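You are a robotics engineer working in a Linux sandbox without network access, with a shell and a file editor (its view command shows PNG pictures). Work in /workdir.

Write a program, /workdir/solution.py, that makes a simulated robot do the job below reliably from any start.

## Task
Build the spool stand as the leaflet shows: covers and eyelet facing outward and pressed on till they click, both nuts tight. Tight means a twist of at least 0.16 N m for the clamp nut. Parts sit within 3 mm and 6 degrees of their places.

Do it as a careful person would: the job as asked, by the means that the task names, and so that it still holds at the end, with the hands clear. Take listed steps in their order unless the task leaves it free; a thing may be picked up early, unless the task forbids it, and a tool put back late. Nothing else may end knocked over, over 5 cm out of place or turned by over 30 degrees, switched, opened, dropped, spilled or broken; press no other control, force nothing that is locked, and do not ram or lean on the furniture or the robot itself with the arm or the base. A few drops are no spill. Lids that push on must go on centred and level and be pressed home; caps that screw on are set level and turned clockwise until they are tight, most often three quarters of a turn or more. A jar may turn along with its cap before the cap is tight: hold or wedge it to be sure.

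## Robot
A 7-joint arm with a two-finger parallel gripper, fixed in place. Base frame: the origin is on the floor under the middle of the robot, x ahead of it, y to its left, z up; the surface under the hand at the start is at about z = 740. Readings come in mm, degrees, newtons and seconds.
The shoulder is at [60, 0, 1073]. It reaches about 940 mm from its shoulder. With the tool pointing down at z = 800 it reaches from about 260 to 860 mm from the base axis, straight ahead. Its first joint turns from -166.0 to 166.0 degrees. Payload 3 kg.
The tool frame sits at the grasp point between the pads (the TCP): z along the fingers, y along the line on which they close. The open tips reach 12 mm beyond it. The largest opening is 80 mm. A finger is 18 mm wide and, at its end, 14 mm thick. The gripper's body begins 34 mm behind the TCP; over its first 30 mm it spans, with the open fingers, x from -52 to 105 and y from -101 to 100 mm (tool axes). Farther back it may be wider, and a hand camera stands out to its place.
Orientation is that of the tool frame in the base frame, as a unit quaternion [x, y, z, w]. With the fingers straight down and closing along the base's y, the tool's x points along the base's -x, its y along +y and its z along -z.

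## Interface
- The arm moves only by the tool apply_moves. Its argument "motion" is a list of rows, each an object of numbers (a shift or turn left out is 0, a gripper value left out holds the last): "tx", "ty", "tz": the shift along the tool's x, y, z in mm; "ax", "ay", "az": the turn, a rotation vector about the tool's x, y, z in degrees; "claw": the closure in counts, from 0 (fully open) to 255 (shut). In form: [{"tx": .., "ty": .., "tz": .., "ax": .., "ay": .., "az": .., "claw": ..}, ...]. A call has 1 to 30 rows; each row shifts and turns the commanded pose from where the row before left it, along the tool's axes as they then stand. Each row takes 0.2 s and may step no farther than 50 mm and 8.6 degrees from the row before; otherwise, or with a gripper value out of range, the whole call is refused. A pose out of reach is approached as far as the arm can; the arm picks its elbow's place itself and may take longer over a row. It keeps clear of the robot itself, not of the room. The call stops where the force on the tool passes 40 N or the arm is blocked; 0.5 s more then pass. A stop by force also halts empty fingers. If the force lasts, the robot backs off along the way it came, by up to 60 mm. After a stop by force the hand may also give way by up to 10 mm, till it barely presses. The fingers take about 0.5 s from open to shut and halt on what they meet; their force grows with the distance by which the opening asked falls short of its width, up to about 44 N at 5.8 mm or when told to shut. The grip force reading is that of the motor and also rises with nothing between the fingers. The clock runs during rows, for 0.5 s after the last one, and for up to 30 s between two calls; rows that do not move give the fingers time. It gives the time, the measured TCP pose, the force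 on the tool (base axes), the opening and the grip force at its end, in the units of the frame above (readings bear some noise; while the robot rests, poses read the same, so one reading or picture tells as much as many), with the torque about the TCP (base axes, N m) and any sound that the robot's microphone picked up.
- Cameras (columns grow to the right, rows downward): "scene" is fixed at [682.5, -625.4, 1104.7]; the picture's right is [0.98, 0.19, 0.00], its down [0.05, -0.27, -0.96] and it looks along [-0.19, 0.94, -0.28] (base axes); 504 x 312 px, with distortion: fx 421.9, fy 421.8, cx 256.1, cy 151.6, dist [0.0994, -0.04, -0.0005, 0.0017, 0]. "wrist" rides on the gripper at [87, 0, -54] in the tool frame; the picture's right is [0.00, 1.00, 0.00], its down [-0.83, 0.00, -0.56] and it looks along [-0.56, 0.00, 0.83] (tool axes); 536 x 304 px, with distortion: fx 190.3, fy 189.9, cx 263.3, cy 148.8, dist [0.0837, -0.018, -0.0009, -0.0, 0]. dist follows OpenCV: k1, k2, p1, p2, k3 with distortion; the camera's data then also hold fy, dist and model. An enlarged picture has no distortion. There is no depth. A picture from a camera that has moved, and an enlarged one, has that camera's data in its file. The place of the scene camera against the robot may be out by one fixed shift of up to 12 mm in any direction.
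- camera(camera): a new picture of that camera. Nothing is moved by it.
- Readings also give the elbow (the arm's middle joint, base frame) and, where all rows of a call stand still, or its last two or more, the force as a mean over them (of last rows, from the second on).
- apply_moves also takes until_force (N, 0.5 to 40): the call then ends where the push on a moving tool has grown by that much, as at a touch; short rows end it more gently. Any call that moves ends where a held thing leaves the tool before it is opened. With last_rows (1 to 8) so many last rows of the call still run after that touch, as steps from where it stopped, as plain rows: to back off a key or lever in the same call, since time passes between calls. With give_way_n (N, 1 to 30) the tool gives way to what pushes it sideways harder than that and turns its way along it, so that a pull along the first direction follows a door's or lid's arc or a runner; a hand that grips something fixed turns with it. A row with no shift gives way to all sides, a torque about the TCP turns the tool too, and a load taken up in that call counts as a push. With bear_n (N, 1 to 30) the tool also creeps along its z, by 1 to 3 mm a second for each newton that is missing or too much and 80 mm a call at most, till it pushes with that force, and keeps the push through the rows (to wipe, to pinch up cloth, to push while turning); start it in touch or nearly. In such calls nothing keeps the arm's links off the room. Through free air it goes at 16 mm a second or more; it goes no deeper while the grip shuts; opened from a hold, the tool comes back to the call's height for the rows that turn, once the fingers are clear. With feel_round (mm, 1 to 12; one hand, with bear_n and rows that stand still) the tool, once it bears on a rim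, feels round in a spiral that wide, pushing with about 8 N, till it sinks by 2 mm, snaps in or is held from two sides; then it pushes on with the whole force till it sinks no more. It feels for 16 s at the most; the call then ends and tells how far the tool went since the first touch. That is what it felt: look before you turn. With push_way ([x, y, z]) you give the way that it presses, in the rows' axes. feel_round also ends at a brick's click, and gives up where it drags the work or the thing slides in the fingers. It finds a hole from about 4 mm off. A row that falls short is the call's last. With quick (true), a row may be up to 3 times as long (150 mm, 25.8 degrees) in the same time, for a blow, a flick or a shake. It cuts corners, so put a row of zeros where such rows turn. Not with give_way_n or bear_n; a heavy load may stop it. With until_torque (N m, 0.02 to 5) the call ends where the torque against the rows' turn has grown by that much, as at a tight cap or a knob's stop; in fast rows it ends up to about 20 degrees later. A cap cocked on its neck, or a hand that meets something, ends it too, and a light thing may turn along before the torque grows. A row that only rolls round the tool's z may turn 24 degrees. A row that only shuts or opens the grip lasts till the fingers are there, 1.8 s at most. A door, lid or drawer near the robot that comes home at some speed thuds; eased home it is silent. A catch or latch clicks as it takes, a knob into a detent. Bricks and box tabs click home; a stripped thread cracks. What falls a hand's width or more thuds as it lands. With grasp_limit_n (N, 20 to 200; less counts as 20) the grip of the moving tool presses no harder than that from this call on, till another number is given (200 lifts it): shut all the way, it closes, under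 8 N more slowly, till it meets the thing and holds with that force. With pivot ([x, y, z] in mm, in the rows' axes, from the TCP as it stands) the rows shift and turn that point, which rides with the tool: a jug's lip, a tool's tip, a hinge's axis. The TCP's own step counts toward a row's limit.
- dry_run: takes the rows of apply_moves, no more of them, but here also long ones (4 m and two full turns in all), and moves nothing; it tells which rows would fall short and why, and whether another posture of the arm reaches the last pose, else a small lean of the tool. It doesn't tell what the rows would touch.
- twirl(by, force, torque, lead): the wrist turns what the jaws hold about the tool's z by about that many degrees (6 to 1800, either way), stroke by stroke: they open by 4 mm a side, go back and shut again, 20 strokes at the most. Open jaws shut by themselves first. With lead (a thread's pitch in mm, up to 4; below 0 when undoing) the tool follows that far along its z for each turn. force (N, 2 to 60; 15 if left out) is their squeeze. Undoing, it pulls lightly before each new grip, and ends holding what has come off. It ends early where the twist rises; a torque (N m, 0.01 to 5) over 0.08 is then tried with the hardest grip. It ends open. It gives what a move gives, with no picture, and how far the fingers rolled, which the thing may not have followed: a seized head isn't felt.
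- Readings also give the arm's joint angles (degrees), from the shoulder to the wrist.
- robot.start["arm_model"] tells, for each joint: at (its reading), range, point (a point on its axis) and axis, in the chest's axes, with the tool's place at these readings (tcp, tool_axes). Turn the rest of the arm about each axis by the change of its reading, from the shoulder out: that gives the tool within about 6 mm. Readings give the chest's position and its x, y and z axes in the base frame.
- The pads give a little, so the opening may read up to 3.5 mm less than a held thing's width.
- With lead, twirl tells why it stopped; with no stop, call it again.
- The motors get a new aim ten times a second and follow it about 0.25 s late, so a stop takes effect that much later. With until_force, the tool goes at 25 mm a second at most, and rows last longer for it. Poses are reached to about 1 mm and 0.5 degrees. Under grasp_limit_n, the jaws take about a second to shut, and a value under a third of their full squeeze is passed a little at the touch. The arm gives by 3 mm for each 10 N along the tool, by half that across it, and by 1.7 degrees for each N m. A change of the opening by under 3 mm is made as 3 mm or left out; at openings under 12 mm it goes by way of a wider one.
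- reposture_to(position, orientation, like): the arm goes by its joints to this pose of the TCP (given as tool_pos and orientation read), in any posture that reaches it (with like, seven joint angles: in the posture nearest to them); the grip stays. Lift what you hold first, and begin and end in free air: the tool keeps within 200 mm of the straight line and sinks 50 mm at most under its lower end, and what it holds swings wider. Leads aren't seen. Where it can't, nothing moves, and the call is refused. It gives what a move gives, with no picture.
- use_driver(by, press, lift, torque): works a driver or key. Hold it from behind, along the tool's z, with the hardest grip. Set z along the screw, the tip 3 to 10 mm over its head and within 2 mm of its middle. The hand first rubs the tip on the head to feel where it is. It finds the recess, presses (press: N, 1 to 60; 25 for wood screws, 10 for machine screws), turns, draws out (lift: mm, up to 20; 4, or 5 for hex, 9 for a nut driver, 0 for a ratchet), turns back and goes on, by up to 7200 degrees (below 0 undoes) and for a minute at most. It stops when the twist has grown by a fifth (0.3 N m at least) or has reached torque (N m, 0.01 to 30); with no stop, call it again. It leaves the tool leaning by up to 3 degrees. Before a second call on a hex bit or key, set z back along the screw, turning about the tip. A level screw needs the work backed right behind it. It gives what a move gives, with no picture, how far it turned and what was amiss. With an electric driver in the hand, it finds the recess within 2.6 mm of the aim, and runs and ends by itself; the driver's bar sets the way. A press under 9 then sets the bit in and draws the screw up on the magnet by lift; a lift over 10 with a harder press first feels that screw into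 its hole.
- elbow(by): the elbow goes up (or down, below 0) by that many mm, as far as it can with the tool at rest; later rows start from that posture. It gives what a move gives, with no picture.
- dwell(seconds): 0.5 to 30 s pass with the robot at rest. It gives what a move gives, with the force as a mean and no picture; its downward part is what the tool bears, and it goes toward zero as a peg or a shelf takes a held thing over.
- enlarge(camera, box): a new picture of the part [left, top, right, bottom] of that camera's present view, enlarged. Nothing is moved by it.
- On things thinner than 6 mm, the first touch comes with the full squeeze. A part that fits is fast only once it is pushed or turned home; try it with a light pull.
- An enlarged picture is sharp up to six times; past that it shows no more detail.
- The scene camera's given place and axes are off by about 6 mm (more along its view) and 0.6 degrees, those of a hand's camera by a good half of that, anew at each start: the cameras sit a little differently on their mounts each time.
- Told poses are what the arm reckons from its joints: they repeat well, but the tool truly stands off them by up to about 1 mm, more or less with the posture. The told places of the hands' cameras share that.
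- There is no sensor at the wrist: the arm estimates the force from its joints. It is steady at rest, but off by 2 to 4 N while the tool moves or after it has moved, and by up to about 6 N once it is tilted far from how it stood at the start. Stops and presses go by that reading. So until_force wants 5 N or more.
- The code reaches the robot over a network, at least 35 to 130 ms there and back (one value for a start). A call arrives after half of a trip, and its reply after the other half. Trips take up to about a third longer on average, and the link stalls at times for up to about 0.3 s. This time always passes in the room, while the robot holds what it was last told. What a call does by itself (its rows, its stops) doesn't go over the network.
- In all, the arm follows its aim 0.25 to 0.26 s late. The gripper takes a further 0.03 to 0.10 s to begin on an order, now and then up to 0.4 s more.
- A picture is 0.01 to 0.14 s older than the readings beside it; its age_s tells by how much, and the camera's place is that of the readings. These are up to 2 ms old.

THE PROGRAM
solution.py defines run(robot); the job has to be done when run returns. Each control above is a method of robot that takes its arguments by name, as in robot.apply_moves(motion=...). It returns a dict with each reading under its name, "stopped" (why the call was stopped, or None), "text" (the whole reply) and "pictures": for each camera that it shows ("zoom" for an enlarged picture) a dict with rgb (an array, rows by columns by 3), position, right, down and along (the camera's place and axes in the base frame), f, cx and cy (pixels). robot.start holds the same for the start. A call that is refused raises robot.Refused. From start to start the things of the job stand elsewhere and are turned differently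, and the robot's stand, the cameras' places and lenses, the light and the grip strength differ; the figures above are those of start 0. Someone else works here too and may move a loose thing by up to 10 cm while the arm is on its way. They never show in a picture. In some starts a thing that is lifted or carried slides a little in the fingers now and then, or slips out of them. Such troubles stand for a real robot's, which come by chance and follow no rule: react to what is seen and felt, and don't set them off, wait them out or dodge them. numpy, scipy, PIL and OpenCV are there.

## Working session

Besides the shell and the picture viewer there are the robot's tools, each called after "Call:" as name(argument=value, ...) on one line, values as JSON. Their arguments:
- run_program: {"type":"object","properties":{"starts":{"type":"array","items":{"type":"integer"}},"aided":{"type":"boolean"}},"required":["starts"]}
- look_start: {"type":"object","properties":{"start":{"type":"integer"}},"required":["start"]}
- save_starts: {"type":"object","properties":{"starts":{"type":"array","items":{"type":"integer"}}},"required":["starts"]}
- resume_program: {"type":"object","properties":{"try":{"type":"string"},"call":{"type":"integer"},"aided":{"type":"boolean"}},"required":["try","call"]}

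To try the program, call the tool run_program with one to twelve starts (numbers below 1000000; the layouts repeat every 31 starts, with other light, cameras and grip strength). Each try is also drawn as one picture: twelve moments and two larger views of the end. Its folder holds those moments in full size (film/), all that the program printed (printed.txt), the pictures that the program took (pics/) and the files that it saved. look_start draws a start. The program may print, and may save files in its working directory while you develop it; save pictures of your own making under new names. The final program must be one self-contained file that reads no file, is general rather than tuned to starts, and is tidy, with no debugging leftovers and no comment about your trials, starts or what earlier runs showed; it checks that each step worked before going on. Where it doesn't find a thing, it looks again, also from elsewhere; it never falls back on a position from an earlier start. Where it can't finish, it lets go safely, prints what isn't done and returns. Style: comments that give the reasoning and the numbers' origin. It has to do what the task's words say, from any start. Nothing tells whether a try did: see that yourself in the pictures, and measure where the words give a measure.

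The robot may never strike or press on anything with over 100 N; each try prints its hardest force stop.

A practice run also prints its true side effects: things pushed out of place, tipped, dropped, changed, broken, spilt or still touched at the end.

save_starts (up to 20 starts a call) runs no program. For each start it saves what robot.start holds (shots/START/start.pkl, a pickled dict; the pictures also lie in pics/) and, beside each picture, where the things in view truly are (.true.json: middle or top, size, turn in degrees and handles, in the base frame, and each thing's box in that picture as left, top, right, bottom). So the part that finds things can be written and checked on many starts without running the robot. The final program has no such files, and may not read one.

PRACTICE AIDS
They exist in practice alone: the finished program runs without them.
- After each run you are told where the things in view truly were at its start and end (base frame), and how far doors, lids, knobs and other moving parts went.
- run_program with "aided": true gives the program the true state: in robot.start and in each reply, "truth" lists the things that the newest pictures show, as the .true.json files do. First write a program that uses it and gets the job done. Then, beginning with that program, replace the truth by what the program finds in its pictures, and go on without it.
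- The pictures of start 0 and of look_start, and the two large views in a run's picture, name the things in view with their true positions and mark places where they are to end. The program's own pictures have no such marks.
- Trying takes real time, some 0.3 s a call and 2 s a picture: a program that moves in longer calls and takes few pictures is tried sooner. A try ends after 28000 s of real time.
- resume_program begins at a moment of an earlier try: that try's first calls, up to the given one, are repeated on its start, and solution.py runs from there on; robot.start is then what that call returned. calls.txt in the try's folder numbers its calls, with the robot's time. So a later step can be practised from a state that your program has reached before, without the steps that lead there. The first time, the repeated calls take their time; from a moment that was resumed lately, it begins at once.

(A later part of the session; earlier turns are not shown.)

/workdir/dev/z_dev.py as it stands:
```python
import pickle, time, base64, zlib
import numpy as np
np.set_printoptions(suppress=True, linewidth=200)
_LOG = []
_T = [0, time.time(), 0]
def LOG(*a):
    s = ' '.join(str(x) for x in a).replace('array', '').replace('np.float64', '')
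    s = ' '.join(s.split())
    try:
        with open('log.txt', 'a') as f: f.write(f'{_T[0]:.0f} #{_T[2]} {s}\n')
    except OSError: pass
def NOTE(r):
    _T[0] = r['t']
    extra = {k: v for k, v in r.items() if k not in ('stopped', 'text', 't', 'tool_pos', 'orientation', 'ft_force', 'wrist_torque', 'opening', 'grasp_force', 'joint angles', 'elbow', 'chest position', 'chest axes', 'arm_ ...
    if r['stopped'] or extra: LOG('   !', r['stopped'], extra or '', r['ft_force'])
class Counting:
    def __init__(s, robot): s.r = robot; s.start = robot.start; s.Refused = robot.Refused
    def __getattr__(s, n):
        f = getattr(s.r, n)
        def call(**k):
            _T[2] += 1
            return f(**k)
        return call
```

```bash
cd /workdir/dev; cat e_find.py f_kinds.py g_plan.py
```

```text
from b_shapes import *  # build:drop
from c_view import *  # build:drop
from z_dev import LOG  # build:drop


# ---------------------------------------------------------------- finding things

LEVEL = (8, 8, 1e-3, 1e-3, 1e-3, 4)    # the freedom of a thing that stands flat on the table

# Hue, saturation and brightness after the table has been made a neutral grey of 1.
COLOURS = {
    "wood": ((28, 0.28, 0.45), (42, 0.6, 3)),
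    "cloth": ((158, 0.3, 0.08), (205, 1, 3)),
    "rail": ((250, 0.3, 0.15), (290, 1, 3)),
    "guide": ((112, 0.25, 0.15), (153, 1, 3)),
    "bar": ((43, 0.55, 0.4), (62, 1, 3)),
    "eyelet": ((4, 0.55, 0.35), (27, 1, 3)),
    "bearing": ((210, 0.27, 0.2), (243, 1, 3))}


def table_colour(views):
    """The commonest tint among the brighter half of the pixels."""
    pixels = np.vstack([v.rgb[::3, ::3].reshape(-1, 3) for v in views]) + 1.0
    pixels = pixels[pixels.sum(1) > np.median(pixels.sum(1))]
    tint = np.log(pixels[:, ::2] / pixels[:, 1:2])
    counts, edges, _ = np.histogram2d(*tint.T, bins=80, range=[(-0.4, 0.4)] * 2)
    peak = np.unravel_index(ndimage.gaussian_filter(counts, 2).argmax(), counts.shape)
    return np.median(pixels[np.linalg.norm(tint - edges[list(peak)], axis=1) < 0.04], axis=0)


def colour_mask(view, name, grey):
    rgb = (cv2.GaussianBlur(view.rgb, (0, 0), 0.8) / grey).astype(np.float32)
    hsv = cv2.cvtColor(rgb, cv2.COLOR_RGB2HSV)
    if name in COLOURS:
        mask = cv2.inRange(hsv, *COLOURS[name]) > 0
    else:
        # White and black depend on the lamp, so they are judged against 50 mm round about.
        size = int(np.clip(50 * view.scale(view.on_plane(view.size / 2, TABLE)), 9, 250))
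        around = np.ones((size, size), np.uint8)
        if name == "cover":
            mask = (rgb > 1.13 * cv2.morphologyEx(rgb, cv2.MORPH_OPEN, around)).all(2)
            mask &= (hsv[..., 1] < 0.17) & (hsv[..., 2] > 0.85)
        else:
            mask = rgb[..., 0] < 0.68 * cv2.morphologyEx(rgb[..., 0], cv2.MORPH_CLOSE, around)
            mask &= hsv[..., 1] < 0.33
    return (mask & (view.open > 0)).astype(np.uint8)


def blobs(views, name, grey, height, short, long):
    """Middles of the patches of a colour whose sides lie in these ranges, the best seen first."""
    found = []
    for view in views:
        outlines = cv2.findContours(colour_mask(view, name, grey), cv2.RETR_EXTERNAL,
                                    cv2.CHAIN_APPROX_NONE)[0]
        clear = cv2.erode(view.open, np.ones((7, 7), np.uint8), borderValue=0)
        for pixels in (o[:, 0] for o in outlines if len(o) > 12):
            ground = view.on_plane(pixels, height)[:, :2].astype(np.float32)
            middle, sides, _ = cv2.minAreaRect(ground)
            if (short[0] < min(sides) < short[1] and long[0] < max(sides) < long[1]
                    and cv2.contourArea(ground) > 0.4 * np.prod(sides)):
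                middle = np.r_[middle, height]
                whole = clear[pixels[:, 1], pixels[:, 0]].all()
                steep = unit(view.eye - middle)[2]
                found.append((whole + steep * min(view.scale(middle), 2) / 2, middle, view))
    return [f[1:] for f in sorted(found, key=lambda f: -f[0])]


def seeing(views, point, radius):
    """The views that take in a place, those first that have it nearest their middle."""
    views = [v for v in views if v.inside(v.project(point), -0.5 * radius * v.scale(point))]
    return sorted(views, key=lambda v: np.linalg.norm(v.project(point) - v.size / 2))


def best_fit(shape, starts, views, sigma, reaches, screens=()):
    fits = [fit(shape, T, views, sigma, reaches, screens) for T in starts]
    return max(fits, key=lambda f: f[1])


def find_boards(views, grey):
    boards = []
    for middle, _ in blobs(views, "wood", grey, TABLE + BOARD_THICK, (170, 330), (200, 370)):
        if all(np.linalg.norm(middle - T[:3, 3]) > 150 for T in boards):
            near = seeing(views, middle, 200)
            rests = [pose(turn(Z, a), (*middle[:2], TABLE)) for a in range(0, 180, 4)]
            starts = scan(BOARD, rests, grid(64, 8), near[:2], 8)[:2]
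            T, quality = best_fit(BOARD, starts, near, LEVEL, (12, 8, 5, 3))
            LOG('board', T[:3, 3].round(), round(quality, 2))  # build:dev
            if quality > 0.3:
                boards.append(T)
    return boards


def find_base(views, near, screens=()):
    rests = [pose(turn(Z, a), (*near[:2], TABLE)) for a in range(0, 360, 5)]
    views = seeing(views, near, 100)
    starts = scan(BASE, rests, grid(126, 7), views[:1], 7)[:3]
    T, quality = best_fit(BASE, starts, views, LEVEL, (8, 6, 4, 3, 2), screens)
    return base_way_round(T, views), quality


def base_way_round(T, views):
    """Only the guide's socket tells the base's two ends apart."""
    return max((T, T @ pose(turn(Z, 180))), key=lambda P: match(SOCKET, P, views, [(BASE, P, -0.1)]))


def find_leaflet(views, near, facing):
    rests = [pose(turn(Z, facing + a), (*near[:2], TABLE)) for a in range(-24, 25, 2)]
    starts = scan(LEAFLET, rests, grid((160, 88), 8, turn(Z, facing)), views, 8)[:3]
    return best_fit(LEAFLET, starts, views, LEVEL, (10, 7, 5, 3))


def calibrate(views, things, mount):
    """The hand camera's true pose on its mount, from level things seen from several sides.

    things: [shape, pose] pairs; their places and headings are corrected along with it.
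    """
    count = 6 + 3 * len(things)
    # The task's figures for the mount's error, 3.5 mm and 0.35 degrees, hold it loosely.
    prior = np.r_[np.repeat([3.5, np.radians(0.35)], 3), np.tile([20, 20, 0.2], len(things))] ** -2
    for reach in (9, 7, 5, 4, 3, 2, 1.5, 1, 0.7, 0.7):
        normal, pull = np.diag(prior), np.zeros(count)
        pull[:6] = -prior[:6] * np.r_[mount[:3, 3], np.radians(rotation_vector(mount[:3, :3]))]
        for view in views:
            view.pose = view.told @ mount
            for i, (shape, T) in enumerate(things):
                points, slope, miss, weight, _ = measure(view, shape, T, reach)
                rows = np.zeros((len(miss), count))
                rows[:, :3] = -slope @ view.pose[:3, :3]
                rows[:, 3:6] = -np.cross(points - view.eye, slope) @ view.pose[:3, :3]
                rows[:, 6 + 3 * i:8 + 3 * i] = slope[:, :2]
                rows[:, 8 + 3 * i] = np.cross(points - T[:3, 3], slope)[:, 2]
                normal += rows.T @ (rows * weight[:, None])
                pull += rows.T @ (weight * miss)
        step = np.linalg.solve(normal, pull)
        mount = mount @ pose(turn(np.degrees(step[3:6]), 1), step[:3])
        for thing, (x, y, a) in zip(things, step[6:].reshape(-1, 3)):
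            thing[1] = shifted(thing[1] @ pose(turn(Z, np.degrees(a))), (x, y, 0))
    for view in views:
        view.pose = view.told @ mount
    return mount


def silhouette(view, shape, T):
    drawn = np.zeros_like(view.open)
    for corners in shape.corners:
        outline = cv2.convexHull(view.project(apply(T, corners)).round().astype(np.int32))
        cv2.fillConvexPoly(drawn, outline, 1)
    return drawn & view.open


def colour_share(kind, T, view, grey):
    """How well the part's outline and the patch of its colour cover each other, up to 1."""
    drawn, mask = silhouette(view, kind.shape, T), colour_mask(view, kind.name, grey)
    around = cv2.dilate(drawn, np.ones((3, 3), np.uint8),
                        iterations=int(np.clip(4 * view.scale(T[:3, 3]), 1, 50)))
    share = (mask & drawn).sum() / max(1, ((mask & around) | drawn).sum())
    # Only the seals of a bearing are blue.
    return min(1, share / (0.15 if kind.name == "bearing" else 0.65))


def levelled(kind, T, within):
    """T, set truly level if it is that near to one of the part's ways of resting."""
    T = kind.twins(T)[0]
    for up in kind.ups:
        top = T[:3, :3] @ up
        if 1e-6 < angle_between(top, Z) < within:
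            R = turn(unit(np.cross(top, Z)), angle_between(top, Z))
            return turned(T, R, apply(T, kind.shape.middle))
    return T


def fit_resting(kind, T, views, screens=(), span=5):
    """Follows a part that lies within span of T. It is taken as level unless a tilt fits better."""
    shape, centre = kind.shape, apply(T, kind.shape.middle)
    yaws = [0] if kind.round and abs(T[2, 2]) > 0.7 else np.arange(-2, 3) * min(4, 80 / shape.radius)
    T = scan(shape, [turned(T, turn(Z, a), centre) for a in yaws], grid(span, span / 8),
             views[:1], span / 8)[0]
    flat, centre, reaches = levelled(kind, T, 25), apply(T, shape.middle), (2, 1.5, 1, 0.7, 0.5)
    best = fit(shape, flat, views, (2, 2, 1.5, 0.02, 0.02, 2), reaches, screens)
    if best[1] < 0.85:
        starts = [T] + [turned(flat, turn(axis, a), centre)
                        for axis in (level(T[:3, 0]), np.cross(Z, level(T[:3, 0]))) for a in (-6, 6)]
        tilted = best_fit(shape, starts, views, (2, 2, 2, 2, 2, 2), (3,) + reaches, screens)
        if tilted[1] > best[1] + (0.15 if kind.round else 0.07):
            best = tilted
    return kind.twins(best[0])[0], best[1]


def recognise(kind, seed, view, others, grey, ground, screens=(), likely=Z):
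    """The pose that best explains a patch of the part's colour, and how well it does.

    view: an enlarged picture of it. others: pictures from elsewhere, which fix its height.
    """
    shape = kind.shape
    step = np.clip(shape.radius / 14, 1.2, 3)
    best = None, 0
    for up in kind.ups:
        yaws = [0] if kind.round and abs(up[2]) > 0.9 else range(0, 360, 6 if step > 2.5 else 10)
        rests = [kind.resting(up, a, np.r_[seed[:2], ground + 2]) for a in yaws]
        # The patch's middle was taken at a guessed height, so it is off along the line of sight.
        ray = view.eye - seed
        rests = [shifted(T, np.r_[ray[:2] / ray[2] * (apply(T, shape.middle) - seed)[2], 0])
                 for T in rests]
        starts = scan(shape, rests, grid(4 + 0.3 * shape.radius, step), [view], step)
        rivals = [T for T in starts if angle_between(T[:3, 0], starts[0][:3, 0]) > 40]
        for T in starts[:1] + rivals[:1]:
            T = fit(shape, T, [view] + others, (3, 3, 3, 0.02, 0.02, 4), (4, 3, 2, 1.5), screens)[0]
            if colour_share(kind, T, view, grey) > 0.6:
                T = fit_resting(kind, T, [view] + others, screens, 3)[0]
            merit = match(shape, T, [view], screens) * colour_share(kind, T, view, grey)
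            merit += 0.05 * (up @ likely > 0.9)
            if merit > best[1]:
                best = T, merit
    return best
from b_shapes import *  # build:drop


# ---------------------------------------------------------------- parts and ways to hold them

class Grasp:
    """The tool's pose in the part's frame, the width held, and the gap for each finger."""

    def __init__(self, tool, width, gap, weakness=0.0, final=False):
        self.tool, self.width, self.gap = tool, width, gap
        self.weakness, self.final = weakness, final
        self.opening = min(80, round(width + 2 * gap, 1))

    def moved(self, tool):
        return Grasp(tool, self.width, self.gap, self.weakness, self.final)


class Kind:
    """What the parts of one kind have in common.

    ups: the directions of the part that can be on top when it rests; the first is the usual one.
    grips: (axis, a point midway between the two faces, width, gap, mm2 of contact that do).
    finals: (axis, TCP, width, gap) of the grasps from above with which it is built in.
    """

    def __init__(self, name, shape, count, ups, grips, finals, built_up=Y, round=False,
                 reversible=False):
        self.name, self.shape, self.count, self.ups = name, shape, count, [unit(u) for u in ups]
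        self.grips, self.finals, self.built_up = grips, finals, built_up
        self.round, self.reversible = round, reversible

    def resting(self, up, yaw, place):
        """The pose of a part that has its own direction up on top, and its foot at place."""
        R = turn(Z, yaw) @ axes(x=X, z=up).T
        return pose(R, place - np.r_[(R @ self.shape.middle)[:2], (self.shape.hull @ up).min()])

    def twins(self, T):
        """The poses that can't be told from T. A round part on its side has its y on top."""
        poses = [T]
        if self.round and abs(T[2, 2]) > 0.7:
            poses = [T @ pose(turn(Z, a)) for a in range(0, 360, 15)]
        elif self.round:
            poses = [pose(axes(x=np.cross(Z, T[:3, 2]), z=T[:3, 2]), T[:3, 3])]
        if self.reversible:
            poses += [P @ turned(np.eye(4), turn(Y, 180), self.shape.middle) for P in poses]
        return poses

    def patch_sides(self):
        """Ranges for the short and the long side of the patch that the part makes in a picture."""
        thin, wide, long = np.sort(np.ptp(self.shape.hull, axis=0))
        return (0.5 * (wide if self.round else thin) + 3, 1.3 * wide + 8), (0.6 * long, 1.2 * long + 12)

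    def grasps(self):
        found = [Grasp(pose(axes(y=axis, z=-self.built_up), point), width, gap, final=True)
                 for axis, point, width, gap in self.finals]
        found += [grasp for grip in self.grips for grasp in self._leaning(*grip)]
        return found + [g.moved(g.tool @ pose(turn(Z, 180))) for g in found]

    def _leaning(self, axis, middle, width, gap, enough):
        """For each lean about the closing line, the TCPs at which the pads get a good hold.

        Worked out on a raster of half millimetres across that line.
        """
        plane = np.array([np.cross(axis, Z), Z])
        ticks = np.arange(-90, 91) / 2
        cells = np.dstack(np.meshgrid(ticks, ticks)).reshape(-1, 2)
        points = middle + cells @ plane

        def solid(at):
            return (self.shape.distance(points + at * axis) < 0).astype(np.float32)

        def overlap(raster, outline, R):
            kernel = np.zeros((141, 141), np.float32)
            corners = np.array(outline) @ R[:, ::2].T @ plane.T
            cv2.fillConvexPoly(kernel, cv2.convexHull((corners * 2 + 70.5).astype(np.int32)), 1)
            return cv2.filter2D(raster.reshape(181, 181), -1, kernel,
                                borderType=cv2.BORDER_CONSTANT).ravel() / 4

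        faces = [solid(s * (width / 2 - 0.35)) for s in (-1, 1)]
        blocked = np.max([solid(s * (width / 2 + d)) for s in (-1, 1)
                          for d in np.linspace(0.6, gap + FINGER, 6)], axis=0)
        pad = np.array([(s * x, z) for x, z in PAD_OUTLINE for s in (-1, 1)])
        path = np.vstack([pad + 1.1 * unit(pad), [(-11, -32), (11, -32)]])
        for angle in range(0, 360, 3):
            R = axes(y=axis, z=turn(axis, angle) @ -Z)
            ups = [up for up in self.ups if abs(up @ axis) < 0.2 and -R[:, 2] @ up > 0.44]
            # Only a grasp that serves for two ways of resting needs a finely chosen lean.
            if not ups or len(ups) == 1 and angle % 15:
                continue
            hold = np.minimum(*(overlap(face, pad, R) for face in faces)) / enough
            free = overlap(blocked, path, R) < 0.1
            free &= points @ R[:, 2] - (self.shape.hull @ R[:, 2]).min() < 31
            tips = np.array([points @ up + (pad @ R[:, ::2].T @ up).min()
                             - (self.shape.hull @ up).min() for up in ups])
            astray = np.linalg.norm(cells + 6 * plane @ R[:, 2], axis=1)
            merit = np.minimum(hold, 1) + 0.015 * tips.sum(0) - 0.001 * astray ** 2
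            chosen = {np.where(ok, merit, -99).argmax() for floor in (-2.5, 1.3, 3)
                      if (ok := free & (hold > 0.45) & (tips.min(0) > floor)).any()}
            for i in sorted(chosen):
                yield Grasp(pose(R, points[i]), width, gap,
                            3 * max(0, 1 - hold[i]) + 0.8 * (gap < 2) + 10 / enough)


# The notch takes one finger with 1.2 mm to spare on each side. Nothing else on a cover can be
# gripped lengthwise, as a quarter turn about its length needs.
NOTCH = (8.6 + 57) / 2, 57 - 8.6, 1.3
KINDS = [
    Kind("rail", RAIL, 2, [Z, Y, (0, 0.13, -1)],
         [(X, (0, 6, 8), 60, 4, 70)]
         + [(X, (s * NOTCH[0], 29, 2.4), *NOTCH[1:], 30) for s in (-1, 1)]
         + [(Y, (x, 12.05, 9), 23.7, 4, 70) for x in (-20, 0, 20)]
         + [(Y, (x, 30.05, 2.4), 35.3, 4, 50) for x in (-48, 48)],
         [(Z, (0, 27.5, 6.65), 13.3, 3.5)]),
    Kind("bearing", BEARING, 4, [Z, Y], [(X, (0, 0, 3.5), 21.8, 3, 34)],
         [(X, (0, 6.5, 7), 21.8, 2.5)], round=True, reversible=True),
    Kind("cover", COVER, 2, [Z, Y, -Z],
         [(X, (s * NOTCH[0], 17, 2.5), *NOTCH[1:], 32) for s in (-1, 1)]
         + [(Y, (x, 17.65, 2.5), 35.3, 4, 60) for x in (-42, 42)],
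         [(X, (s * NOTCH[0], 27, 2.5), *NOTCH[1:]) for s in (-1, 1)]),
    Kind("bar", BAR, 1, [Z], [(Y, (0, 0, 4), 15.8, 4, 90)], [(Y, (0, 0, 13.4), 15.8, 4)],
         built_up=Z, reversible=True),
    Kind("nut", NUT, 2, [Z, Y, -Z], [(X, (0, 0, 8), 23.5, 4, 45)], [(X, (0, 0, 16.4), 23.5, 4)],
         built_up=Z, round=True),
    Kind("guide", GUIDE, 1, [Z, Y, -Z],
         [(X, (0, 24, 5), 21.8, 4, 80), (X, (0, 45, 5), 23.8, 4, 42), (Y, (0, 28.6, 5), 56.6, 4, 42)],
         [(X, (0, 48, 5), 23.8, 4), (Z, (0, 46, 5), 9.8, 4)]),
    Kind("eyelet", EYELET, 1, [Z, Y, -Z], [(X, (0, 0, 11.5), 15.9, 3.5, 32)],
         [(X, (0, 6.3, 16.8), 15.9, 3)], round=True)]
from d_arm import *  # build:drop
from f_kinds import *  # build:drop


# ---------------------------------------------------------------- room to move, and regrasps

class Heights:
    """The height of everything on the table, in cells of 2 mm."""

    CORNER = np.array([-200, -800])

    def __init__(self, z=None):
        self.z = np.full((750, 1000), TABLE, np.float32) if z is None else z.copy()

    def cells(self, points):
        index = ((points[..., :2] - self.CORNER) / 2 + 0.5).astype(int)
        return np.clip(index[..., 0], 0, 749), np.clip(index[..., 1], 0, 999)

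    def at(self, points):
        return self.z[self.cells(points)]

    def add(self, shape, T):
        for corners in shape.corners:
            corners = apply(T, corners)
            (i0, i1), (j0, j1) = self.cells(np.array([corners.min(0), corners.max(0)]))
            xy = np.moveaxis(np.mgrid[i0:i1 + 1, j0:j1 + 1], 0, 2) * 2 + self.CORNER
            rim, faces = ConvexHull(corners[:, :2]).equations, ConvexHull(corners).equations
            faces = faces[faces[:, 2] > 0.2]
            top = (-(xy @ faces[:, :2].T + faces[:, 3]) / faces[:, 2]).min(2)
            top = np.where((xy @ rim[:, :2].T + rim[:, 2]).max(2) < 0.8, top, 0)
            patch = self.z[i0:i1 + 1, j0:j1 + 1]
            patch[:] = np.maximum(patch, np.minimum(top, corners[:, 2].max()))

    def widened(self, cells):
        disc = cv2.getStructuringElement(cv2.MORPH_ELLIPSE, (2 * cells + 1,) * 2)
        return Heights(cv2.dilate(self.z, disc))

    def gaps(self, poses, points):
        """For each pose, the least height of its points over what lies under them."""
        least = [np.zeros(0)]
        for i in range(0, len(poses), 200):
            some = poses[i:i + 200]
            placed = points @ some[:, :3, :3].transpose(0, 2, 1) + some[:, None, :3, 3]
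            least.append((placed[..., 2] - self.at(placed)).min(1))
        return np.concatenate(least)


def stand_off(tool):
    """Where the tool waits over a grasp: far enough back to look and to turn."""
    return shifted(tool, -18 * tool[..., :3, 2] + 27 * Z)


class Planner:
    """Finds the cheapest chain of picks and set-downs that ends with a part built in.

    The hand is too bulky to turn a part through a right angle at one lean, so such a part is
    picked up leaning one way, stood up leaning the other way, and taken anew from above.
    """

    def __init__(self, reach, heights, rests, boards):
        self.reach, self.heights, self.boards = reach, heights, boards
        self.near, self.wide = heights.widened(1), Heights(np.maximum(heights.z, rests.z)).widened(3)
        self.spots = {}

    def hand_cost(self, tools):
        """Grows as the hand's body comes near things and the arm near its limits."""
        strain = np.maximum(self.reach.strain(tools), self.reach.strain(
            np.array([stand_off(T) for T in tools]).reshape(-1, 4, 4)))
        gap = np.where(strain < 1, 99.0, -99)
        if len(tools):
            lowest = np.argsort(HAND_POINTS @ tools[0, 2, :3])
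            for some in np.split(HAND_POINTS[lowest], [30]):
                gap[gap > 3] = np.minimum(gap[gap > 3], self.wide.gaps(tools[gap > 3], some))
        return np.where(gap > 3, 3 * strain ** 2 + 3 * np.exp(-(np.maximum(gap, 3) - 3) / 3), np.inf)

    def cost(self, poses, grasp):
        tools = poses @ grasp.tool
        cost = np.where(tools[:, 2, 2] < -0.42, grasp.weakness + 0.5 * (1 + tools[:, 2, 2]), np.inf)
        ok = np.isfinite(cost)
        cost[ok] += self.hand_cost(tools[ok])
        ok = np.isfinite(cost)
        tips = fingers(round(grasp.opening)).points
        gap = self.near.gaps(tools[ok], tips)
        cost[ok] += np.where(gap > 0.7, np.exp(0.7 - np.maximum(gap, 0.7)), np.inf)
        return cost

    def placements(self, kind, k):
        """Poses on free parts of the boards for the k-th way of resting, and their costs.

        Most lie near an edge, where the camera or the box behind it can hang below the board.
        """
        if (kind, k) not in self.spots:
            up, rng = kind.ups[k], np.random.default_rng(k)
            places = rng.uniform(-1, 1, (1500, 2)) * (130, 150)
            for i, half in enumerate((130, 150)):
                places[i::3, i] = np.sign(places[i::3, i]) * (half - rng.uniform(8, 40, 500))
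            rests = np.array([kind.resting(up, a, BOARD_THICK * Z) for a in range(0, 360, 15)])
            poses = rests[rng.integers(0, 24, 6000)]
            poses[:, :2, 3] += np.tile(places, (4, 1))
            poses = np.vstack([board @ poses for board in self.boards])
            rest = kind.resting(up, 0, np.zeros(3))
            hull = apply(rest, kind.shape.hull)
            x, y = abs(hull[:, :2]).max(0) + 5
            around = box(np.linspace(-x, x, int(x / 4) + 2), np.linspace(-y, y, int(y / 4) + 2), (0,))
            feet = np.vstack([hull[hull[:, 2] < 1] + d for d in circle((0, 0, 0), 8, 6)])
            poses = poses[self.wide.gaps(poses, apply(inverse(rest), around)) > -1]
            under = np.array([self.heights.at(apply(T @ inverse(rest), feet)).min() for T in poses])
            poses = poses[under > TABLE + BOARD_THICK - 1] if len(poses) else poses
            far = np.linalg.norm(poses[:, :2, 3] - self.reach.shoulder[:2], axis=1)
            keep = np.argsort(abs(far - 560) + rng.uniform(0, 250, len(far)))[:1300]
            self.spots[kind, k] = poses[keep], 1 + (abs(far[keep] - 560) / 250) ** 2
        return self.spots[kind, k]

    def plan(self, kind, T, goals, shunned=(), held=None):
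        """The pose to take the part in, the grasp, and where to set it down (None: build it in).

        goals: the poses that count as built in. shunned: grasps that have failed.
        held: the grasp, if the part is in the hand already.
        """
        grasps, twins = kind.grasps + [held] * bool(held), np.array(kind.twins(T))
        if held:
            picks = np.array([[0 if g is held else np.inf] for g in grasps])
        else:
            picks = np.array([self.cost(twins, g) + 2 * shunned.count(g) for g in grasps])
        first = picks.min(1)
        togo = np.array([self.hand_cost(goals @ g.tool).min() if g.final else np.inf for g in grasps])
        onward, best, tables = [None] * len(grasps), (np.inf,), {}
        for depth in range(4):
            i = (first + togo).argmin()
            if first[i] + togo[i] + 2 * depth < best[0]:
                best = (first[i] + togo[i] + 2 * depth, twins[picks[i].argmin()], grasps[i], onward[i])
            if best[0] < 5 + 6 * depth or depth == 3:
                break
            before = togo.copy()
            for k, up in enumerate(kind.ups):
                suits = [j for j, g in enumerate(grasps) if -g.tool[:3, 2] @ up > 0.42]
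                leads_on = [j for j in suits if np.isfinite(before[j])]
                if not leads_on or k == 2 and T[2, :3] @ up < 0.5:
                    continue
                poses, value = self.placements(kind, k)
                for j in suits:
                    if (k, j) not in tables:
                        tables[k, j] = self.cost(poses, grasps[j])
                value = value + np.min([tables[k, j] + before[j] for j in leads_on], axis=0)
                for j in suits:
                    total = tables[k, j] + value
                    if len(total) and total.min() < togo[j]:
                        togo[j], onward[j] = total.min(), poses[total.argmin()]
        if len(best) == 1:
            raise Setback(f"no way to take the {kind.name}")
        return best
```

```bash
cd /workdir/dev; cat h_cell.py i_hand.py j_job.py
```

```text
from e_find import *  # build:drop
from g_plan import *  # build:drop


# ---------------------------------------------------------------- the table, as far as it is known

class Part:
    """A part and its last known pose. seat: its pose on the base, once it is built in."""

    def __init__(self, kind, T, views=()):
        self.kind, self.shape, self.pose, self.views = kind, kind.shape, T, list(views)
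        self.seat, self.shunned = None, []

    @property
    def middle(self):
        return apply(self.pose, self.shape.middle)


class Cell:
    """Knows where things are, looks at them with the hand's camera, and gets about among them."""

    def __init__(self, robot):
        self.robot, self.arm = robot, Arm(robot)
        picture = robot.start["pictures"]["wrist"]
        self.lens = picture["f"], np.array([picture["cx"], picture["cy"]]), picture["dist"]
        self.frame = np.array(picture["rgb"].shape[1::-1], float)
        self.camera = inverse(self.arm.pose) @ View(picture).told
        self.mount, self.grey = np.eye(4), None
        self.boards, self.base, self.leaflet, self.parts = [], None, None, []
        self.fixed, self.rests = Heights(), Heights()
        self.held = self.grasp = None

    # ---- pictures

    def picture(self, middle, half_width):
        half = self.frame / self.frame[0] * np.clip(half_width, self.frame[0] / 12, self.frame[0] / 2)
        middle = np.clip(middle, half, self.frame - half)
        corners = np.clip(np.r_[middle - half, middle + half], 0, np.tile(self.frame, 2))
        reply = self.robot.enlarge(camera="wrist", box=corners.tolist())
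        view = View(reply["pictures"]["zoom"], self.mount)
        view.add_screen(fingers(round(self.arm.opening)), self.arm.pose, 1.2 if self.parts else 4)
        return view

    def close_up(self, points, border=6):
        """An enlarged picture that takes in the points and some mm round them."""
        f, centre, (k1, k2, *_) = self.lens
        local = apply(inverse(self.arm.pose @ self.camera @ self.mount), points)
        depth = np.maximum(local[:, 2:], 20)
        rays = np.clip(local[:, :2] / depth, -1.4, 1.4)
        square = (rays ** 2).sum(1, keepdims=True)
        pixels = np.clip(centre + f * rays * (1 + k1 * square + k2 * square ** 2), 0, self.frame)
        half = np.ptp(pixels, axis=0) / 2 + border * f / depth.mean()
        return self.picture((pixels.min(0) + pixels.max(0)) / 2,
                            (half * self.frame[0] / self.frame).max())

    def overview(self, tiles=True):
        """The whole picture, and the part of it above the fingers at twice the size."""
        views = [self.picture(self.frame / 2, self.frame[0] / 2)]
        spots = box((0.34, 0.66), (0.25, 0.53), (0,))[:, :2] if tiles else []
        return views + [self.picture(self.frame * spot, self.frame[0] / 4) for spot in spots]

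    def look_down_on(self, point, height):
        """Puts the camera over the point, the fingers out of the way on its far side."""
        azimuth = heading(point - self.arm.reach.shoulder)
        for back, side in itertools.product(range(0, 300, 40), (0, 40, -40)):
            R = upright(azimuth + side) @ turn(Y, 14)
            T = pose(R, np.r_[point[:2], TABLE + height] - (back - 20) * turn(Z, azimuth) @ X)
            if self.arm.reach.strain(T)[0] < 0.7 and self.room([T], self.heights().widened(8)) > 15:
                return self.travel(T, 80)
        raise Setback("no place to look from")

    # ---- room

    def heights(self, without=None):
        heights = Heights(self.fixed.z)
        if self.base is not None:
            heights.add(BASE, self.base)
        for part in self.parts:
            if part not in (without, self.held):
                heights.add(part.shape, part.pose)
        return heights

    def screens(self, subject=None):
        """The things that may hide a part or the base."""
        things = [(p.shape, p.pose, 0.7) for p in self.parts if p is not subject]
        if subject is None:
            return [t for t in things if np.linalg.norm(t[1][:3, 3] - self.base[:3, 3]) < 250]
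        things = [t for t in things if np.linalg.norm(t[1][:3, 3] - subject.middle) < 160]
        return things + [(BASE, self.base, 0.3)]

    def room(self, tools, heights):
        points = [HAND_POINTS, fingers(round(self.arm.opening)).points]
        if self.held:
            points.append(apply(inverse(self.grasp.tool), self.held.shape.points))
        return heights.gaps(np.array(tools), np.vstack(points)).min()

    def travel(self, goal, opening=None):
        """Goes to goal by the lowest way that is free, so that a part that slips can't fall far."""
        arm, heights = self.arm, self.heights().widened(5)
        if opening is not None and abs(opening - arm.opening) > 1:
            arm.jaws(opening)
        ways = itertools.product((0, 15, 30, 50, 80, 120, 170, 240), (0, 60, 130, 220))
        for rise, bow in sorted(ways, key=lambda w: w[0] + 0.3 * w[1]):
            low = min(arm.place[2], goal[2, 3]) + rise
            start, end = (shifted(T, max(0, low - T[2, 3]) * Z) for T in (arm.pose, goal))
            path = [start] + arm.sweep(start, end, bow)
            spare = arm.reach.posture(np.array(path))[0]
            if (self.room(path, heights) > 10 and spare.max() < 410
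                    and spare.min() > min(5, spare[0] - 1)):
                break
        else:
            raise Setback("no free way")
        self.move(path + [goal], still=1)
        if np.linalg.norm(arm.place - goal[:3, 3]) > 6:
            raise Setback("the arm fell short")

    def move(self, poses, **options):
        done = self.arm.follow(poses, **options)
        self.carry()
        if not done:
            raise Setback(self.arm.reply["stopped"])

    def carry(self):
        if self.held:
            self.held.pose = self.arm.pose @ inverse(self.grasp.tool)

    # ---- the first look round

    def survey(self):
        views = self.find_furniture()
        self.find_mount(views)
        self.fixed = Heights()
        for board in self.boards:
            self.fixed.add(BOARD, board)
        self.mark_leaflet(views)
        self.mark_clutter(views, "cloth")
        places = [T[:3, 3] + out * level(T[:3, 3]) for out in (0, 110, -110) for T in self.boards]
        for i, place in enumerate(places + [self.base[:3, 3]]):
            self.look_down_on(place, 230)
            fresh = self.overview()
            for kind in KINDS:
                self.find_parts(kind, fresh, views)
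            views = fresh[:1] + views
            if i < len(self.boards):
                self.mark_clutter(fresh, "wood", self.boards[i])
            if i + 1 >= len(self.boards) and len(self.parts) == sum(k.count for k in KINDS):
                return

    def find_furniture(self):
        """Swings round at the start's height till the boards and the base between them are seen."""
        scene = View(self.robot.start["pictures"]["scene"])
        wood = np.argwhere(colour_mask(scene, "wood", table_colour([scene])))[:, ::-1]
        wood = scene.on_plane(wood, TABLE)
        wood = wood[np.linalg.norm(wood[:, :2], axis=1) < 1000]
        ahead = heading(wood.mean(0) if len(wood) else self.arm.place)
        views = []
        for aside in (-25, 5, 35, 65, -55):
            azimuth = ahead + aside
            self.travel(pose(upright(azimuth) @ turn(Y, 14), turn(Z, azimuth) @ (570, 0, TABLE + 295)))
            views += self.overview(tiles=False)
            if len(views) >= 3:
                self.grey = table_colour(views)
                self.boards = find_boards(views, self.grey)
                if len(self.boards) == 2:
                    base, quality = find_base(views, np.mean(self.boards, axis=0)[:3, 3])
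                    LOG('base', ahead, base[:3, 3].round(), round(quality, 2))  # build:dev
                    if quality > 0.3:
                        self.base = base
                        self.mark_leaflet(views)
                        return views
        raise Setback("the boards and the base weren't found")

    def mark_leaflet(self, views):
        middle = np.mean(self.boards, axis=0)[:3, 3]
        out = level(np.cross(Z, self.boards[0][:3, 3] - self.boards[1][:3, 3]))
        out *= np.sign(out @ middle)
        self.leaflet, quality = find_leaflet(views, middle + 190 * out, heading(out) - 90)
        LOG('leaflet', self.leaflet[:3, 3].round(), round(quality, 2))  # build:dev
        # Its sheet has a thickness, and its foot a lip.
        for forward in (0, 4):
            self.fixed.add(LEAFLET, self.leaflet @ pose(p=-forward * Y))

    def find_mount(self, views):
        """Turns the wrist over the base: what seems to swing round shows how the camera sits."""
        toward = level(self.base[:3, 3] - self.arm.reach.shoulder)
        close = []
        for spin in (-100, -20, 60, 140, 175):
            T = pose(upright(heading(toward) + spin), self.base[:3, 3] + 125 * Z)
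            T = shifted(T, -55 * toward)
            if self.arm.reach.strain(T)[0] < 1 and self.room([T], self.heights().widened(10)) > 10:
                self.travel(T, 80)
                close.append(self.close_up(apply(self.base, BASE.hull), 10))
        things = [[BASE, self.base]] + [[BOARD, board] for board in self.boards]
        self.mount = calibrate(close + views, things, self.mount)
        self.base, *self.boards = (T for _, T in things)
        self.base = base_way_round(self.base, close)
        LOG('mount', self.mount[:3, 3].round(2), rotation_vector(self.mount[:3, :3]).round(2), 'base', self.base[:3, 3].round(1), round(heading(self.base[:, 0]), 1), [round(match(BASE, self.base, [v]), 2) for v in close])  # build:dev

    def mark_clutter(self, views, colour, board=None):
        """Raises the map under cloth, or where a board shows no wood: there it has rests."""
        points = box(np.arange(-200, 1300, 2), np.arange(-800, 1200, 2), (TABLE + BOARD_THICK,))
        if board is not None:
            points = apply(board, grid((122, 142), 1.4)) + BOARD_THICK * Z
        seen, coloured = np.zeros((2, len(points)))
        for view in views:
            pixels = view.project(points).round().astype(int)
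            inside = view.inside(pixels)
            at = pixels[inside, 1], pixels[inside, 0]
            seen[inside] += view.open[at]
            coloured[inside] += colour_mask(view, colour, self.grey)[at]
        marks = Heights(np.zeros_like(self.fixed.z))
        marks.z[marks.cells(points[(seen > 0) & ((coloured > 0.5 * seen) == (board is None))])] = 1
        marks.z = cv2.morphologyEx(marks.z, cv2.MORPH_OPEN, np.ones((3, 3) if board is not None else (7, 7)))
        if board is None:
            self.fixed.z = np.maximum(self.fixed.z, marks.widened(5).z * (TABLE + 100))
        else:
            self.rests.z = np.maximum(self.rests.z, marks.z * (TABLE + BOARD_THICK + FIXTURE))

    def ground(self, point):
        """The height of the table, board or base plate under a point."""
        for shape, T, top in [(BASE, self.base, PLATE)] + [(BOARD, b, BOARD_THICK) for b in self.boards]:
            if shape.distance(apply(inverse(T), [(*point[:2], TABLE + 4)]))[0] < 0:
                return TABLE + top
        return TABLE

    def find_parts(self, kind, fresh, earlier=(), likely=Z):
        """Adds the parts of a kind that the fresh pictures show and that aren't known yet."""
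        tried, found = [], []
        missing = kind.count - sum(p.kind is kind for p in self.parts)
        seeds = blobs(fresh, kind.name, self.grey, TABLE + 16, *kind.patch_sides()) if missing else []
        for seed, view in seeds:
            known = [(p.shape, p.pose, 4) for p in self.parts] + [(LEAFLET, self.leaflet, 8)]
            if kind.name == "nut":
                known.append((BASE, self.base, 6))
            if (any(np.linalg.norm(seed - other) < 6 + 0.4 * kind.shape.radius for other in tried)
                    or any(shape.hides(apply(inverse(T), view.eye), apply(inverse(T), [seed]), grow)[0]
                           for shape, T, grow in known)
                    or min(np.linalg.norm(seed - T[:3, 3]) for T in self.boards) > 330):
                continue
            tried.append(seed)
            near = self.close_up(circle(seed, kind.shape.radius, 12), 10)
            others = [v for v in seeing(earlier, seed, 0) if np.linalg.norm(v.eye - near.eye) > 80]
            T, merit = recognise(kind, seed, near, others[:3], self.grey, self.ground(seed),
                                 likely=likely)
            LOG(' seed', kind.name, seed[:2].round(), round(merit, 2), None if T is None else (apply(T, kind.shape.middle).round(1), T[2, :3].round(2)))  # build:dev
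            # Black and white are no sure signs: a black ring on a board looks much like a nut.
            if merit > (0.45 if kind.name in COLOURS else 0.68):
                found.append((merit, Part(kind, T, [near])))
        for _, part in sorted(found, key=lambda f: -f[0]):
            if missing and all(np.linalg.norm(part.middle - p.middle) > 10 for p in self.parts):
                self.parts.append(part)
                missing -= 1

    # ---- looking again

    def locate(self, part):
        """Corrects a loose part's pose from where the hand is; False if it isn't there."""
        view, screens = self.close_up(apply(part.pose, part.shape.hull), 8), self.screens(part)
        T, quality = fit_resting(part.kind, part.pose, [view], screens)
        if part.views:
            both = fit_resting(part.kind, T, [view] + part.views, screens, 1.5)[0]
            # The newest picture has the last word, since the arm's errors change with its posture.
            both, agreed = fit(part.shape, both, [view], (1, 1, 0.1, 0.05, 0.05, 1), (0.7, 0.5), screens)
            if agreed > quality - 0.06:
                T, quality = both, agreed
        quality *= colour_share(part.kind, T, view, self.grey)
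        LOG('  locate', part.kind.name, round(quality, 2), (apply(T, part.shape.middle) - part.middle).round(1), apply(T, part.shape.middle).round(1), T[2, :3].round(2))  # build:dev
        if quality < 0.35:
            return False
        part.pose, part.views = part.kind.twins(T)[0], [view] + part.views[-1:]
        return True

    def place_base(self, T):
        self.base = T
        for part in self.parts:
            if part.seat is not None:
                part.pose = T @ part.seat

    def locate_base(self, around):
        """Corrects the base's pose from where the hand is, and returns the picture."""
        view = self.close_up(circle(around, 70, 8), 0)
        start = scan(BASE, [self.base], grid(6, 0.75), [view], 0.75)[0]
        T, quality = best_fit(BASE, [self.base, start], [view], (2, 2, 0.3, 0.1, 0.1, 1.5),
                              (2, 1.5, 1, 0.7, 0.5), self.screens())
        LOG('  base', round(quality, 2), (T[:3, 3] - self.base[:3, 3]).round(2), rotation_vector(T[:3, :3] @ self.base[:3, :3].T).round(2), round(T[2, 3], 2))  # build:dev
        if quality < 0.35:
            raise Setback("the base isn't where it was")
        self.place_base(T)
        return view

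    def refresh(self, point, kind):
        """Looks over the table, first round the point, till all parts of a kind are known again."""
        places = [point] + sorted((T[:3, 3] for T in self.boards + [self.base]),
                                  key=lambda p: np.linalg.norm(p - point))
        places += [point + 90 * turn(Z, a) @ level(point) for a in (0, 120, 240)]
        earlier = []
        for place in places:
            self.look_down_on(place, 190)
            fresh = self.overview()
            self.parts = [p for p in self.parts if p.seat is not None or p is self.held
                          or not self.is_gone(p, fresh)]
            for each in KINDS:
                self.find_parts(each, fresh, earlier)
            earlier += fresh[:1]
            if sum(p.kind is kind for p in self.parts) == kind.count:
                return

    def is_gone(self, part, views):
        for view in seeing(views, part.middle, 0):
            whole = view.inside(view.project(apply(part.pose, part.shape.hull))).all()
            if whole and len(view.visible_edges(part.shape, part.pose, self.screens(part))[0]) > 0.3 * len(part.shape.points):
                if view.scale(part.middle) * part.shape.radius > 12:
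                    return colour_share(part.kind, part.pose, view, self.grey) < 0.5
        return False
from h_cell import *  # build:drop


# ---------------------------------------------------------------- picking up and setting down

GIVE = 0.4    # mm by which the arm gives for each newton, measured by pressing on a board


class Hand(Cell):
    def planner(self, part):
        return Planner(self.arm.reach, self.heights(part), self.rests, self.boards)

    def approach(self, goal, way, legs):
        """Comes to goal along way, halting at these distances before it.

        Joints that keep turning one way lag evenly, so each leg makes up for the one before.
        """
        for left in legs:
            self.move([shifted(goal, -left * way)], step=4, until_force=9)
        miss = goal[:3, 3] - self.arm.place
        return miss - (miss @ way) * way

    def feel(self, goal, force=5, step=0.7):
        """Creeps to goal or to a touch, and takes the pressure off again. True at a touch."""
        arm, before = self.arm, self.arm.force
        way = unit(goal[:3, 3] - arm.place)
        touched = not arm.follow([goal], step=step, until_force=force)
        self.check_hold()
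        LOG('  feel', touched, (goal[:3, 3] - arm.place).round(2), (arm.force - before).round(1))  # build:dev
        push = (before - arm.force) @ way
        if push > 2:
            arm.nudge(-way * (push - 1.5) * GIVE * (0.4 + 0.6 * abs(way @ arm.pose[:3, 2])))
        self.carry()
        return touched

    def check_hold(self):
        if self.held and not -4 < self.arm.opening - self.grasp.width < 2:
            raise Setback(f"the {self.held.kind.name} isn't held")

    def pick(self, part, T, grasp):
        arm, twin = self.arm, inverse(part.pose) @ T
        self.travel(stand_off(T @ grasp.tool), grasp.opening + 14)
        before = part.middle
        if not self.locate(part):
            self.parts.remove(part)
            return self.refresh(before, part.kind)
        if np.linalg.norm(part.middle - before) > 5:
            return
        part.pose = min(part.kind.twins(part.pose),
                        key=lambda P: np.linalg.norm(rotation_vector(P[:3, :3] @ T[:3, :3].T)))
        if part.kind.round and abs(T[2, 2]) > 0.7:
            part.pose = part.pose @ pose(turn(Z, signed_angle(part.pose[:3, 0], T[:3, 0], part.pose[:3, 2])))
        tool = part.pose @ grasp.tool
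        part.views = []
        part.shunned.append(grasp)
        self.move([shifted(tool, -19 * tool[:3, 2])], opening=grasp.opening)
        miss = self.approach(tool, tool[:3, 2], (15, 11, 5, 0))
        slip = inverse(tool) @ arm.pose
        arm.jaws(0)
        LOG('  grip', round(arm.opening - grasp.width, 1), arm.reply['grasp_force'], slip[:3, 3].round(2), rotation_vector(slip[:3, :3]).round(1), arm.force, arm.joints)  # build:dev
        # The pads set the part square and midway between them; the rest of the error stays.
        slip = pose(turn(Y, rotation_vector(slip[:3, :3])[1]), slip[:3, 3] * (1, 0, 1))
        self.held, self.grasp = part, grasp.moved(grasp.tool @ slip)
        self.intended = grasp
        self.check_hold()
        self.move([shifted(arm.pose, 10 * Z)], step=4)
        self.move([shifted(arm.pose, 20 * Z)], still=1)
        self.check_hold()
        part.shunned.pop()

    def inspect(self):
        """Finds how the held part really lies in the fingers."""
        part, tool = self.held, self.arm.pose
        shape, frame = part.shape, tool[:3, :3]
        view = self.close_up(apply(part.pose, shape.hull), 7)
        T, quality = fit(shape, part.pose, [view], (0.4, 0.2, 0.4, 0.3, 0.7, 0.3), (1, 0.7, 0.5),
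                         frame=frame)
        # Between flat pads it can only slide along them and turn about the closing line.
        pads = apply(tool, 5 * Z)
        turns = np.arange(-12, 13, 3) if quality > 0.5 else np.arange(-90, 91, 4)
        rests = [turned(part.pose, turn(frame[:, 1], a), pads) for a in turns]
        starts = scan(shape, rests, grid(9, 0.9, frame[:, [0, 2, 1]]), [view], 0.9)[:3]
        slid, better = max((fit(shape, start, [view], (3, 0.3, 3, 1.5, 3, 0.3), (2, 1.5, 1, 0.7, 0.5),
                                frame=frame) for start in starts), key=lambda f: f[1])
        LOG('  inspect', round(quality, 2), round(better, 2), [(((apply(P, shape.middle) - part.middle) @ frame).round(2), (rotation_vector(P[:3, :3] @ part.pose[:3, :3].T) @ frame).round(1)) for P in (T, slid)])  # build:dev
        if better > quality + 0.1:
            T, quality = slid, better
        if quality < 0.25:
            raise Setback(f"can't make out the {part.kind.name} in the hand")
        self.grasp = self.grasp.moved(inverse(T) @ tool)
        off = inverse(self.intended.tool) @ self.grasp.tool
        if np.linalg.norm(off[:3, 3]) > 2.5 or np.linalg.norm(rotation_vector(off[:3, :3])) > 7:
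            self.grasp.final = False
        self.carry()

    def let_go(self):
        """Opens just enough and draws the fingers back."""
        arm, opening = self.arm, self.grasp.opening
        self.carry()
        self.held.views = []
        self.held = self.grasp = None
        arm.jaws(opening)
        back = -arm.pose[:3, 2]
        self.move([shifted(arm.pose, 20 * back)], step=5, until_force=10)
        self.move([shifted(arm.pose, 25 * Z)], still=1)

    def put_down(self, target):
        part = self.held
        self.travel(shifted(target @ self.grasp.tool, 28 * Z))
        self.inspect()
        if np.isinf(self.planner(part).cost(target[None], self.grasp)[0]):
            LOG('  spot no longer suits')  # build:dev
            return
        tool = target @ self.grasp.tool
        self.approach(tool, -Z, (8, 2))
        self.feel(shifted(tool, -4 * Z))
        LOG('  put', (part.pose[:3, 3] - target[:3, 3]).round(2), rotation_vector(part.pose[:3, :3] @ target[:3, :3].T).round(1), self.arm.joints)  # build:dev
        self.let_go()
        part.pose = shifted(target, (part.pose[:3, 3] - target[:3, 3]) * (1, 1, 0))

    def fetch(self, kind, goals):
        """Ends holding a part of the kind in a way that lets it be built in at one of the goals."""
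        part = self.held
        for _ in range(9):
            if part not in self.parts:
                loose = [p for p in self.parts if p.kind is kind and p.seat is None]
                if not loose:
                    raise Setback(f"no {kind.name} in sight")
                part = min(loose, key=lambda p: np.linalg.norm(p.middle - goals[0][:3, 3]))
            cost, T, grasp, onward = self.planner(part).plan(kind, part.pose, goals, part.shunned,
                                                             self.grasp)
            LOG(' plan', kind.name, round(cost, 1), 'w', grasp.width, 'tcp', grasp.tool[:3, 3].round(1), 'z', grasp.tool[:3, 2].round(2), 'cam', (T @ grasp.tool)[2, 0].round(2), 'to', None if onward is None else (onward[:3, 3].round(), onward[2, :3].round()))  # build:dev
            if not self.held:
                self.pick(part, T, grasp)
            if self.held and onward is None:
                return part
            if self.held:
                self.put_down(onward)
        raise Setback(f"no good hold on the {kind.name}")
from i_hand import *  # build:drop


# ---------------------------------------------------------------- the leaflet's steps

KIND = {kind.name: kind for kind in KINDS}


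class Builder(Hand):
    def __init__(self, robot):
        super().__init__(robot)
        self.built = {}

    def seat(self, host, local):
        return (self.base if host is None else self.built[host].pose) @ local

    def locate_host(self, host, local):
        """Looks at the base, and at the rail or guide, which have play in their sockets."""
        view = self.locate_base(self.seat(host, local)[:3, 3])
        if host is not None:
            part = self.built[host]
            T, quality = fit(part.shape, part.pose, [view], (0.4, 0.15, 0.7, 1.5, 0.5, 0.3),
                             (1.5, 1, 0.7, 0.5), self.screens(part), part.pose[:3, :3])
            LOG('  host', round(quality, 2), (apply(inverse(part.pose) @ T, local[:3, 3]) - local[:3, 3]).round(2), rotation_vector((inverse(part.pose) @ T)[:3, :3]).round(1))  # build:dev
            if quality < 0.3:
                raise Setback(f"the {part.kind.name} isn't in its place")
            part.pose, part.seat = T, inverse(self.base) @ T

    def insert(self, name, kind, host, local, way, depth, short=0.0):
        """Fetches a part and slides it along its own direction way into its seat.

        depth: how far it goes in. short: how far before the seat the fingers have to stop.
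        """
        arm = self.arm
        goals = kind.twins(self.seat(host, local))
        part = self.fetch(kind, np.array(goals))
        planner = self.planner(part)
        goal = goals[planner.hand_cost(np.array(goals) @ self.grasp.tool).argmin()]
        way = self.seat(host, local)[:3, :3] @ way
        local = local @ inverse(self.seat(host, local)) @ goal
        self.travel(shifted(goal @ self.grasp.tool, -(depth + 3) * way + 42 * Z))
        self.inspect()
        self.locate_host(host, local)
        tool = self.seat(host, local) @ self.grasp.tool
        self.approach(shifted(tool, -(depth + 3) * way), -Z, (12, 3, 0))
        arm.send([{"tz": 0}])
        self.carry()
        self.inspect()
        self.locate_host(host, local)
        tool = self.seat(host, local) @ self.grasp.tool
        arm.settle(shifted(tool, -(depth + 1.5) * way))
        LOG('  before', ((arm.place - tool[:3, 3]) @ tool[:3, :3]).round(2), rotation_vector(arm.pose[:3, :3] @ tool[:3, :3].T).round(2), arm.joints)  # build:dev
        self.feel(shifted(tool, (-short if short else 3) * way), 6)
        self.inspect()
        self.locate_host(host, local)
        left = (self.seat(host, local)[:3, 3] - part.pose[:3, 3])
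        LOG('  left', round(left @ way, 2), left.round(2))  # build:dev
        part.seat = inverse(self.base) @ part.pose
        self.built[name] = part
        return left @ way

    def squeeze(self, host, point, thick):
        """Presses a push fit home between the jaws: the stand is too light to push against."""
        arm = self.arm
        def tools():
            T = self.built[host].pose
            return np.array([pose(axes(y=s * level(T[:3, 2]), z=-Z), apply(T, point)) for s in (1, -1)])
        side = self.planner(None).hand_cost(tools()).argmin()
        self.travel(shifted(tools()[side], 50 * Z), thick + 18)
        self.locate_host(host, pose(p=point))
        self.approach(tools()[side], -Z, (10, 0))
        for opening in (thick + 6, thick + 3, thick, 0):
            arm.jaws(opening)
            LOG('  squeeze', opening, arm.opening, arm.reply['grasp_force'], arm.force, arm.clicks)  # build:dev
        arm.jaws(thick + 14)
        self.move([shifted(arm.pose, 50 * Z)], step=8, still=1)

    def steps(self):
        def rail(s):
            self.insert(("rail", s), KIND["rail"], None,
                        pose(axes(y=Z, z=s * X), (s * 21.4, 0, PLATE)), -Y, 12)
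            self.let_go()

        def bearing(s, e):
            self.insert(("bearing", s, e), KIND["bearing"], ("rail", s),
                        pose(p=(e * PIN_X, PIN_Y, 5.15)), -Z, 12.85, 2.2)
            self.let_go()

        def cover(s):
            self.insert(("cover", s), KIND["cover"], ("rail", s), pose(p=(0, 12.4, 13.25)), -Z, 4.75)
            self.let_go()
            for e in (1, -1):
                self.squeeze(("rail", s), (e * PIN_X, PIN_Y + 3, 10.4), 20.8)

        def bar():
            self.insert("bar", KIND["bar"], None, pose(p=SHOULDER * Z), -Z, STUD_TOP - SHOULDER)
            self.let_go()

        def nut(s):
            self.insert(("nut", s), KIND["nut"], None, pose(p=(s * POST_X, 0, SHOULDER + 8)), -Z, 12)
            for _ in range(3):
                reply = self.robot.twirl(by=1800, force=15, torque=0.25, lead=1)
                self.arm.read(reply)
                LOG(reply["text"])
            self.let_go()

        def guide():
            self.insert("guide", KIND["guide"], None,
                        pose(axes(y=Z, z=-Y), (0, SOCKET_Y + 5, PLATE)), -Y, 12)
            self.let_go()

        def eyelet():
            self.insert("eyelet", KIND["eyelet"], "guide", pose(p=(0, 45, 2.9)), -Z, 7.1)
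            self.let_go()
            self.squeeze("guide", (0, 48, 9.4), 18.8)

        sides = (1, -1)
        return ([(rail, s) for s in sides] + [(bearing, s, e) for s in sides for e in sides]
                + [(cover, s) for s in sides] + [(bar,)] + [(nut, s) for s in sides] + [(guide,), (eyelet,)])
```

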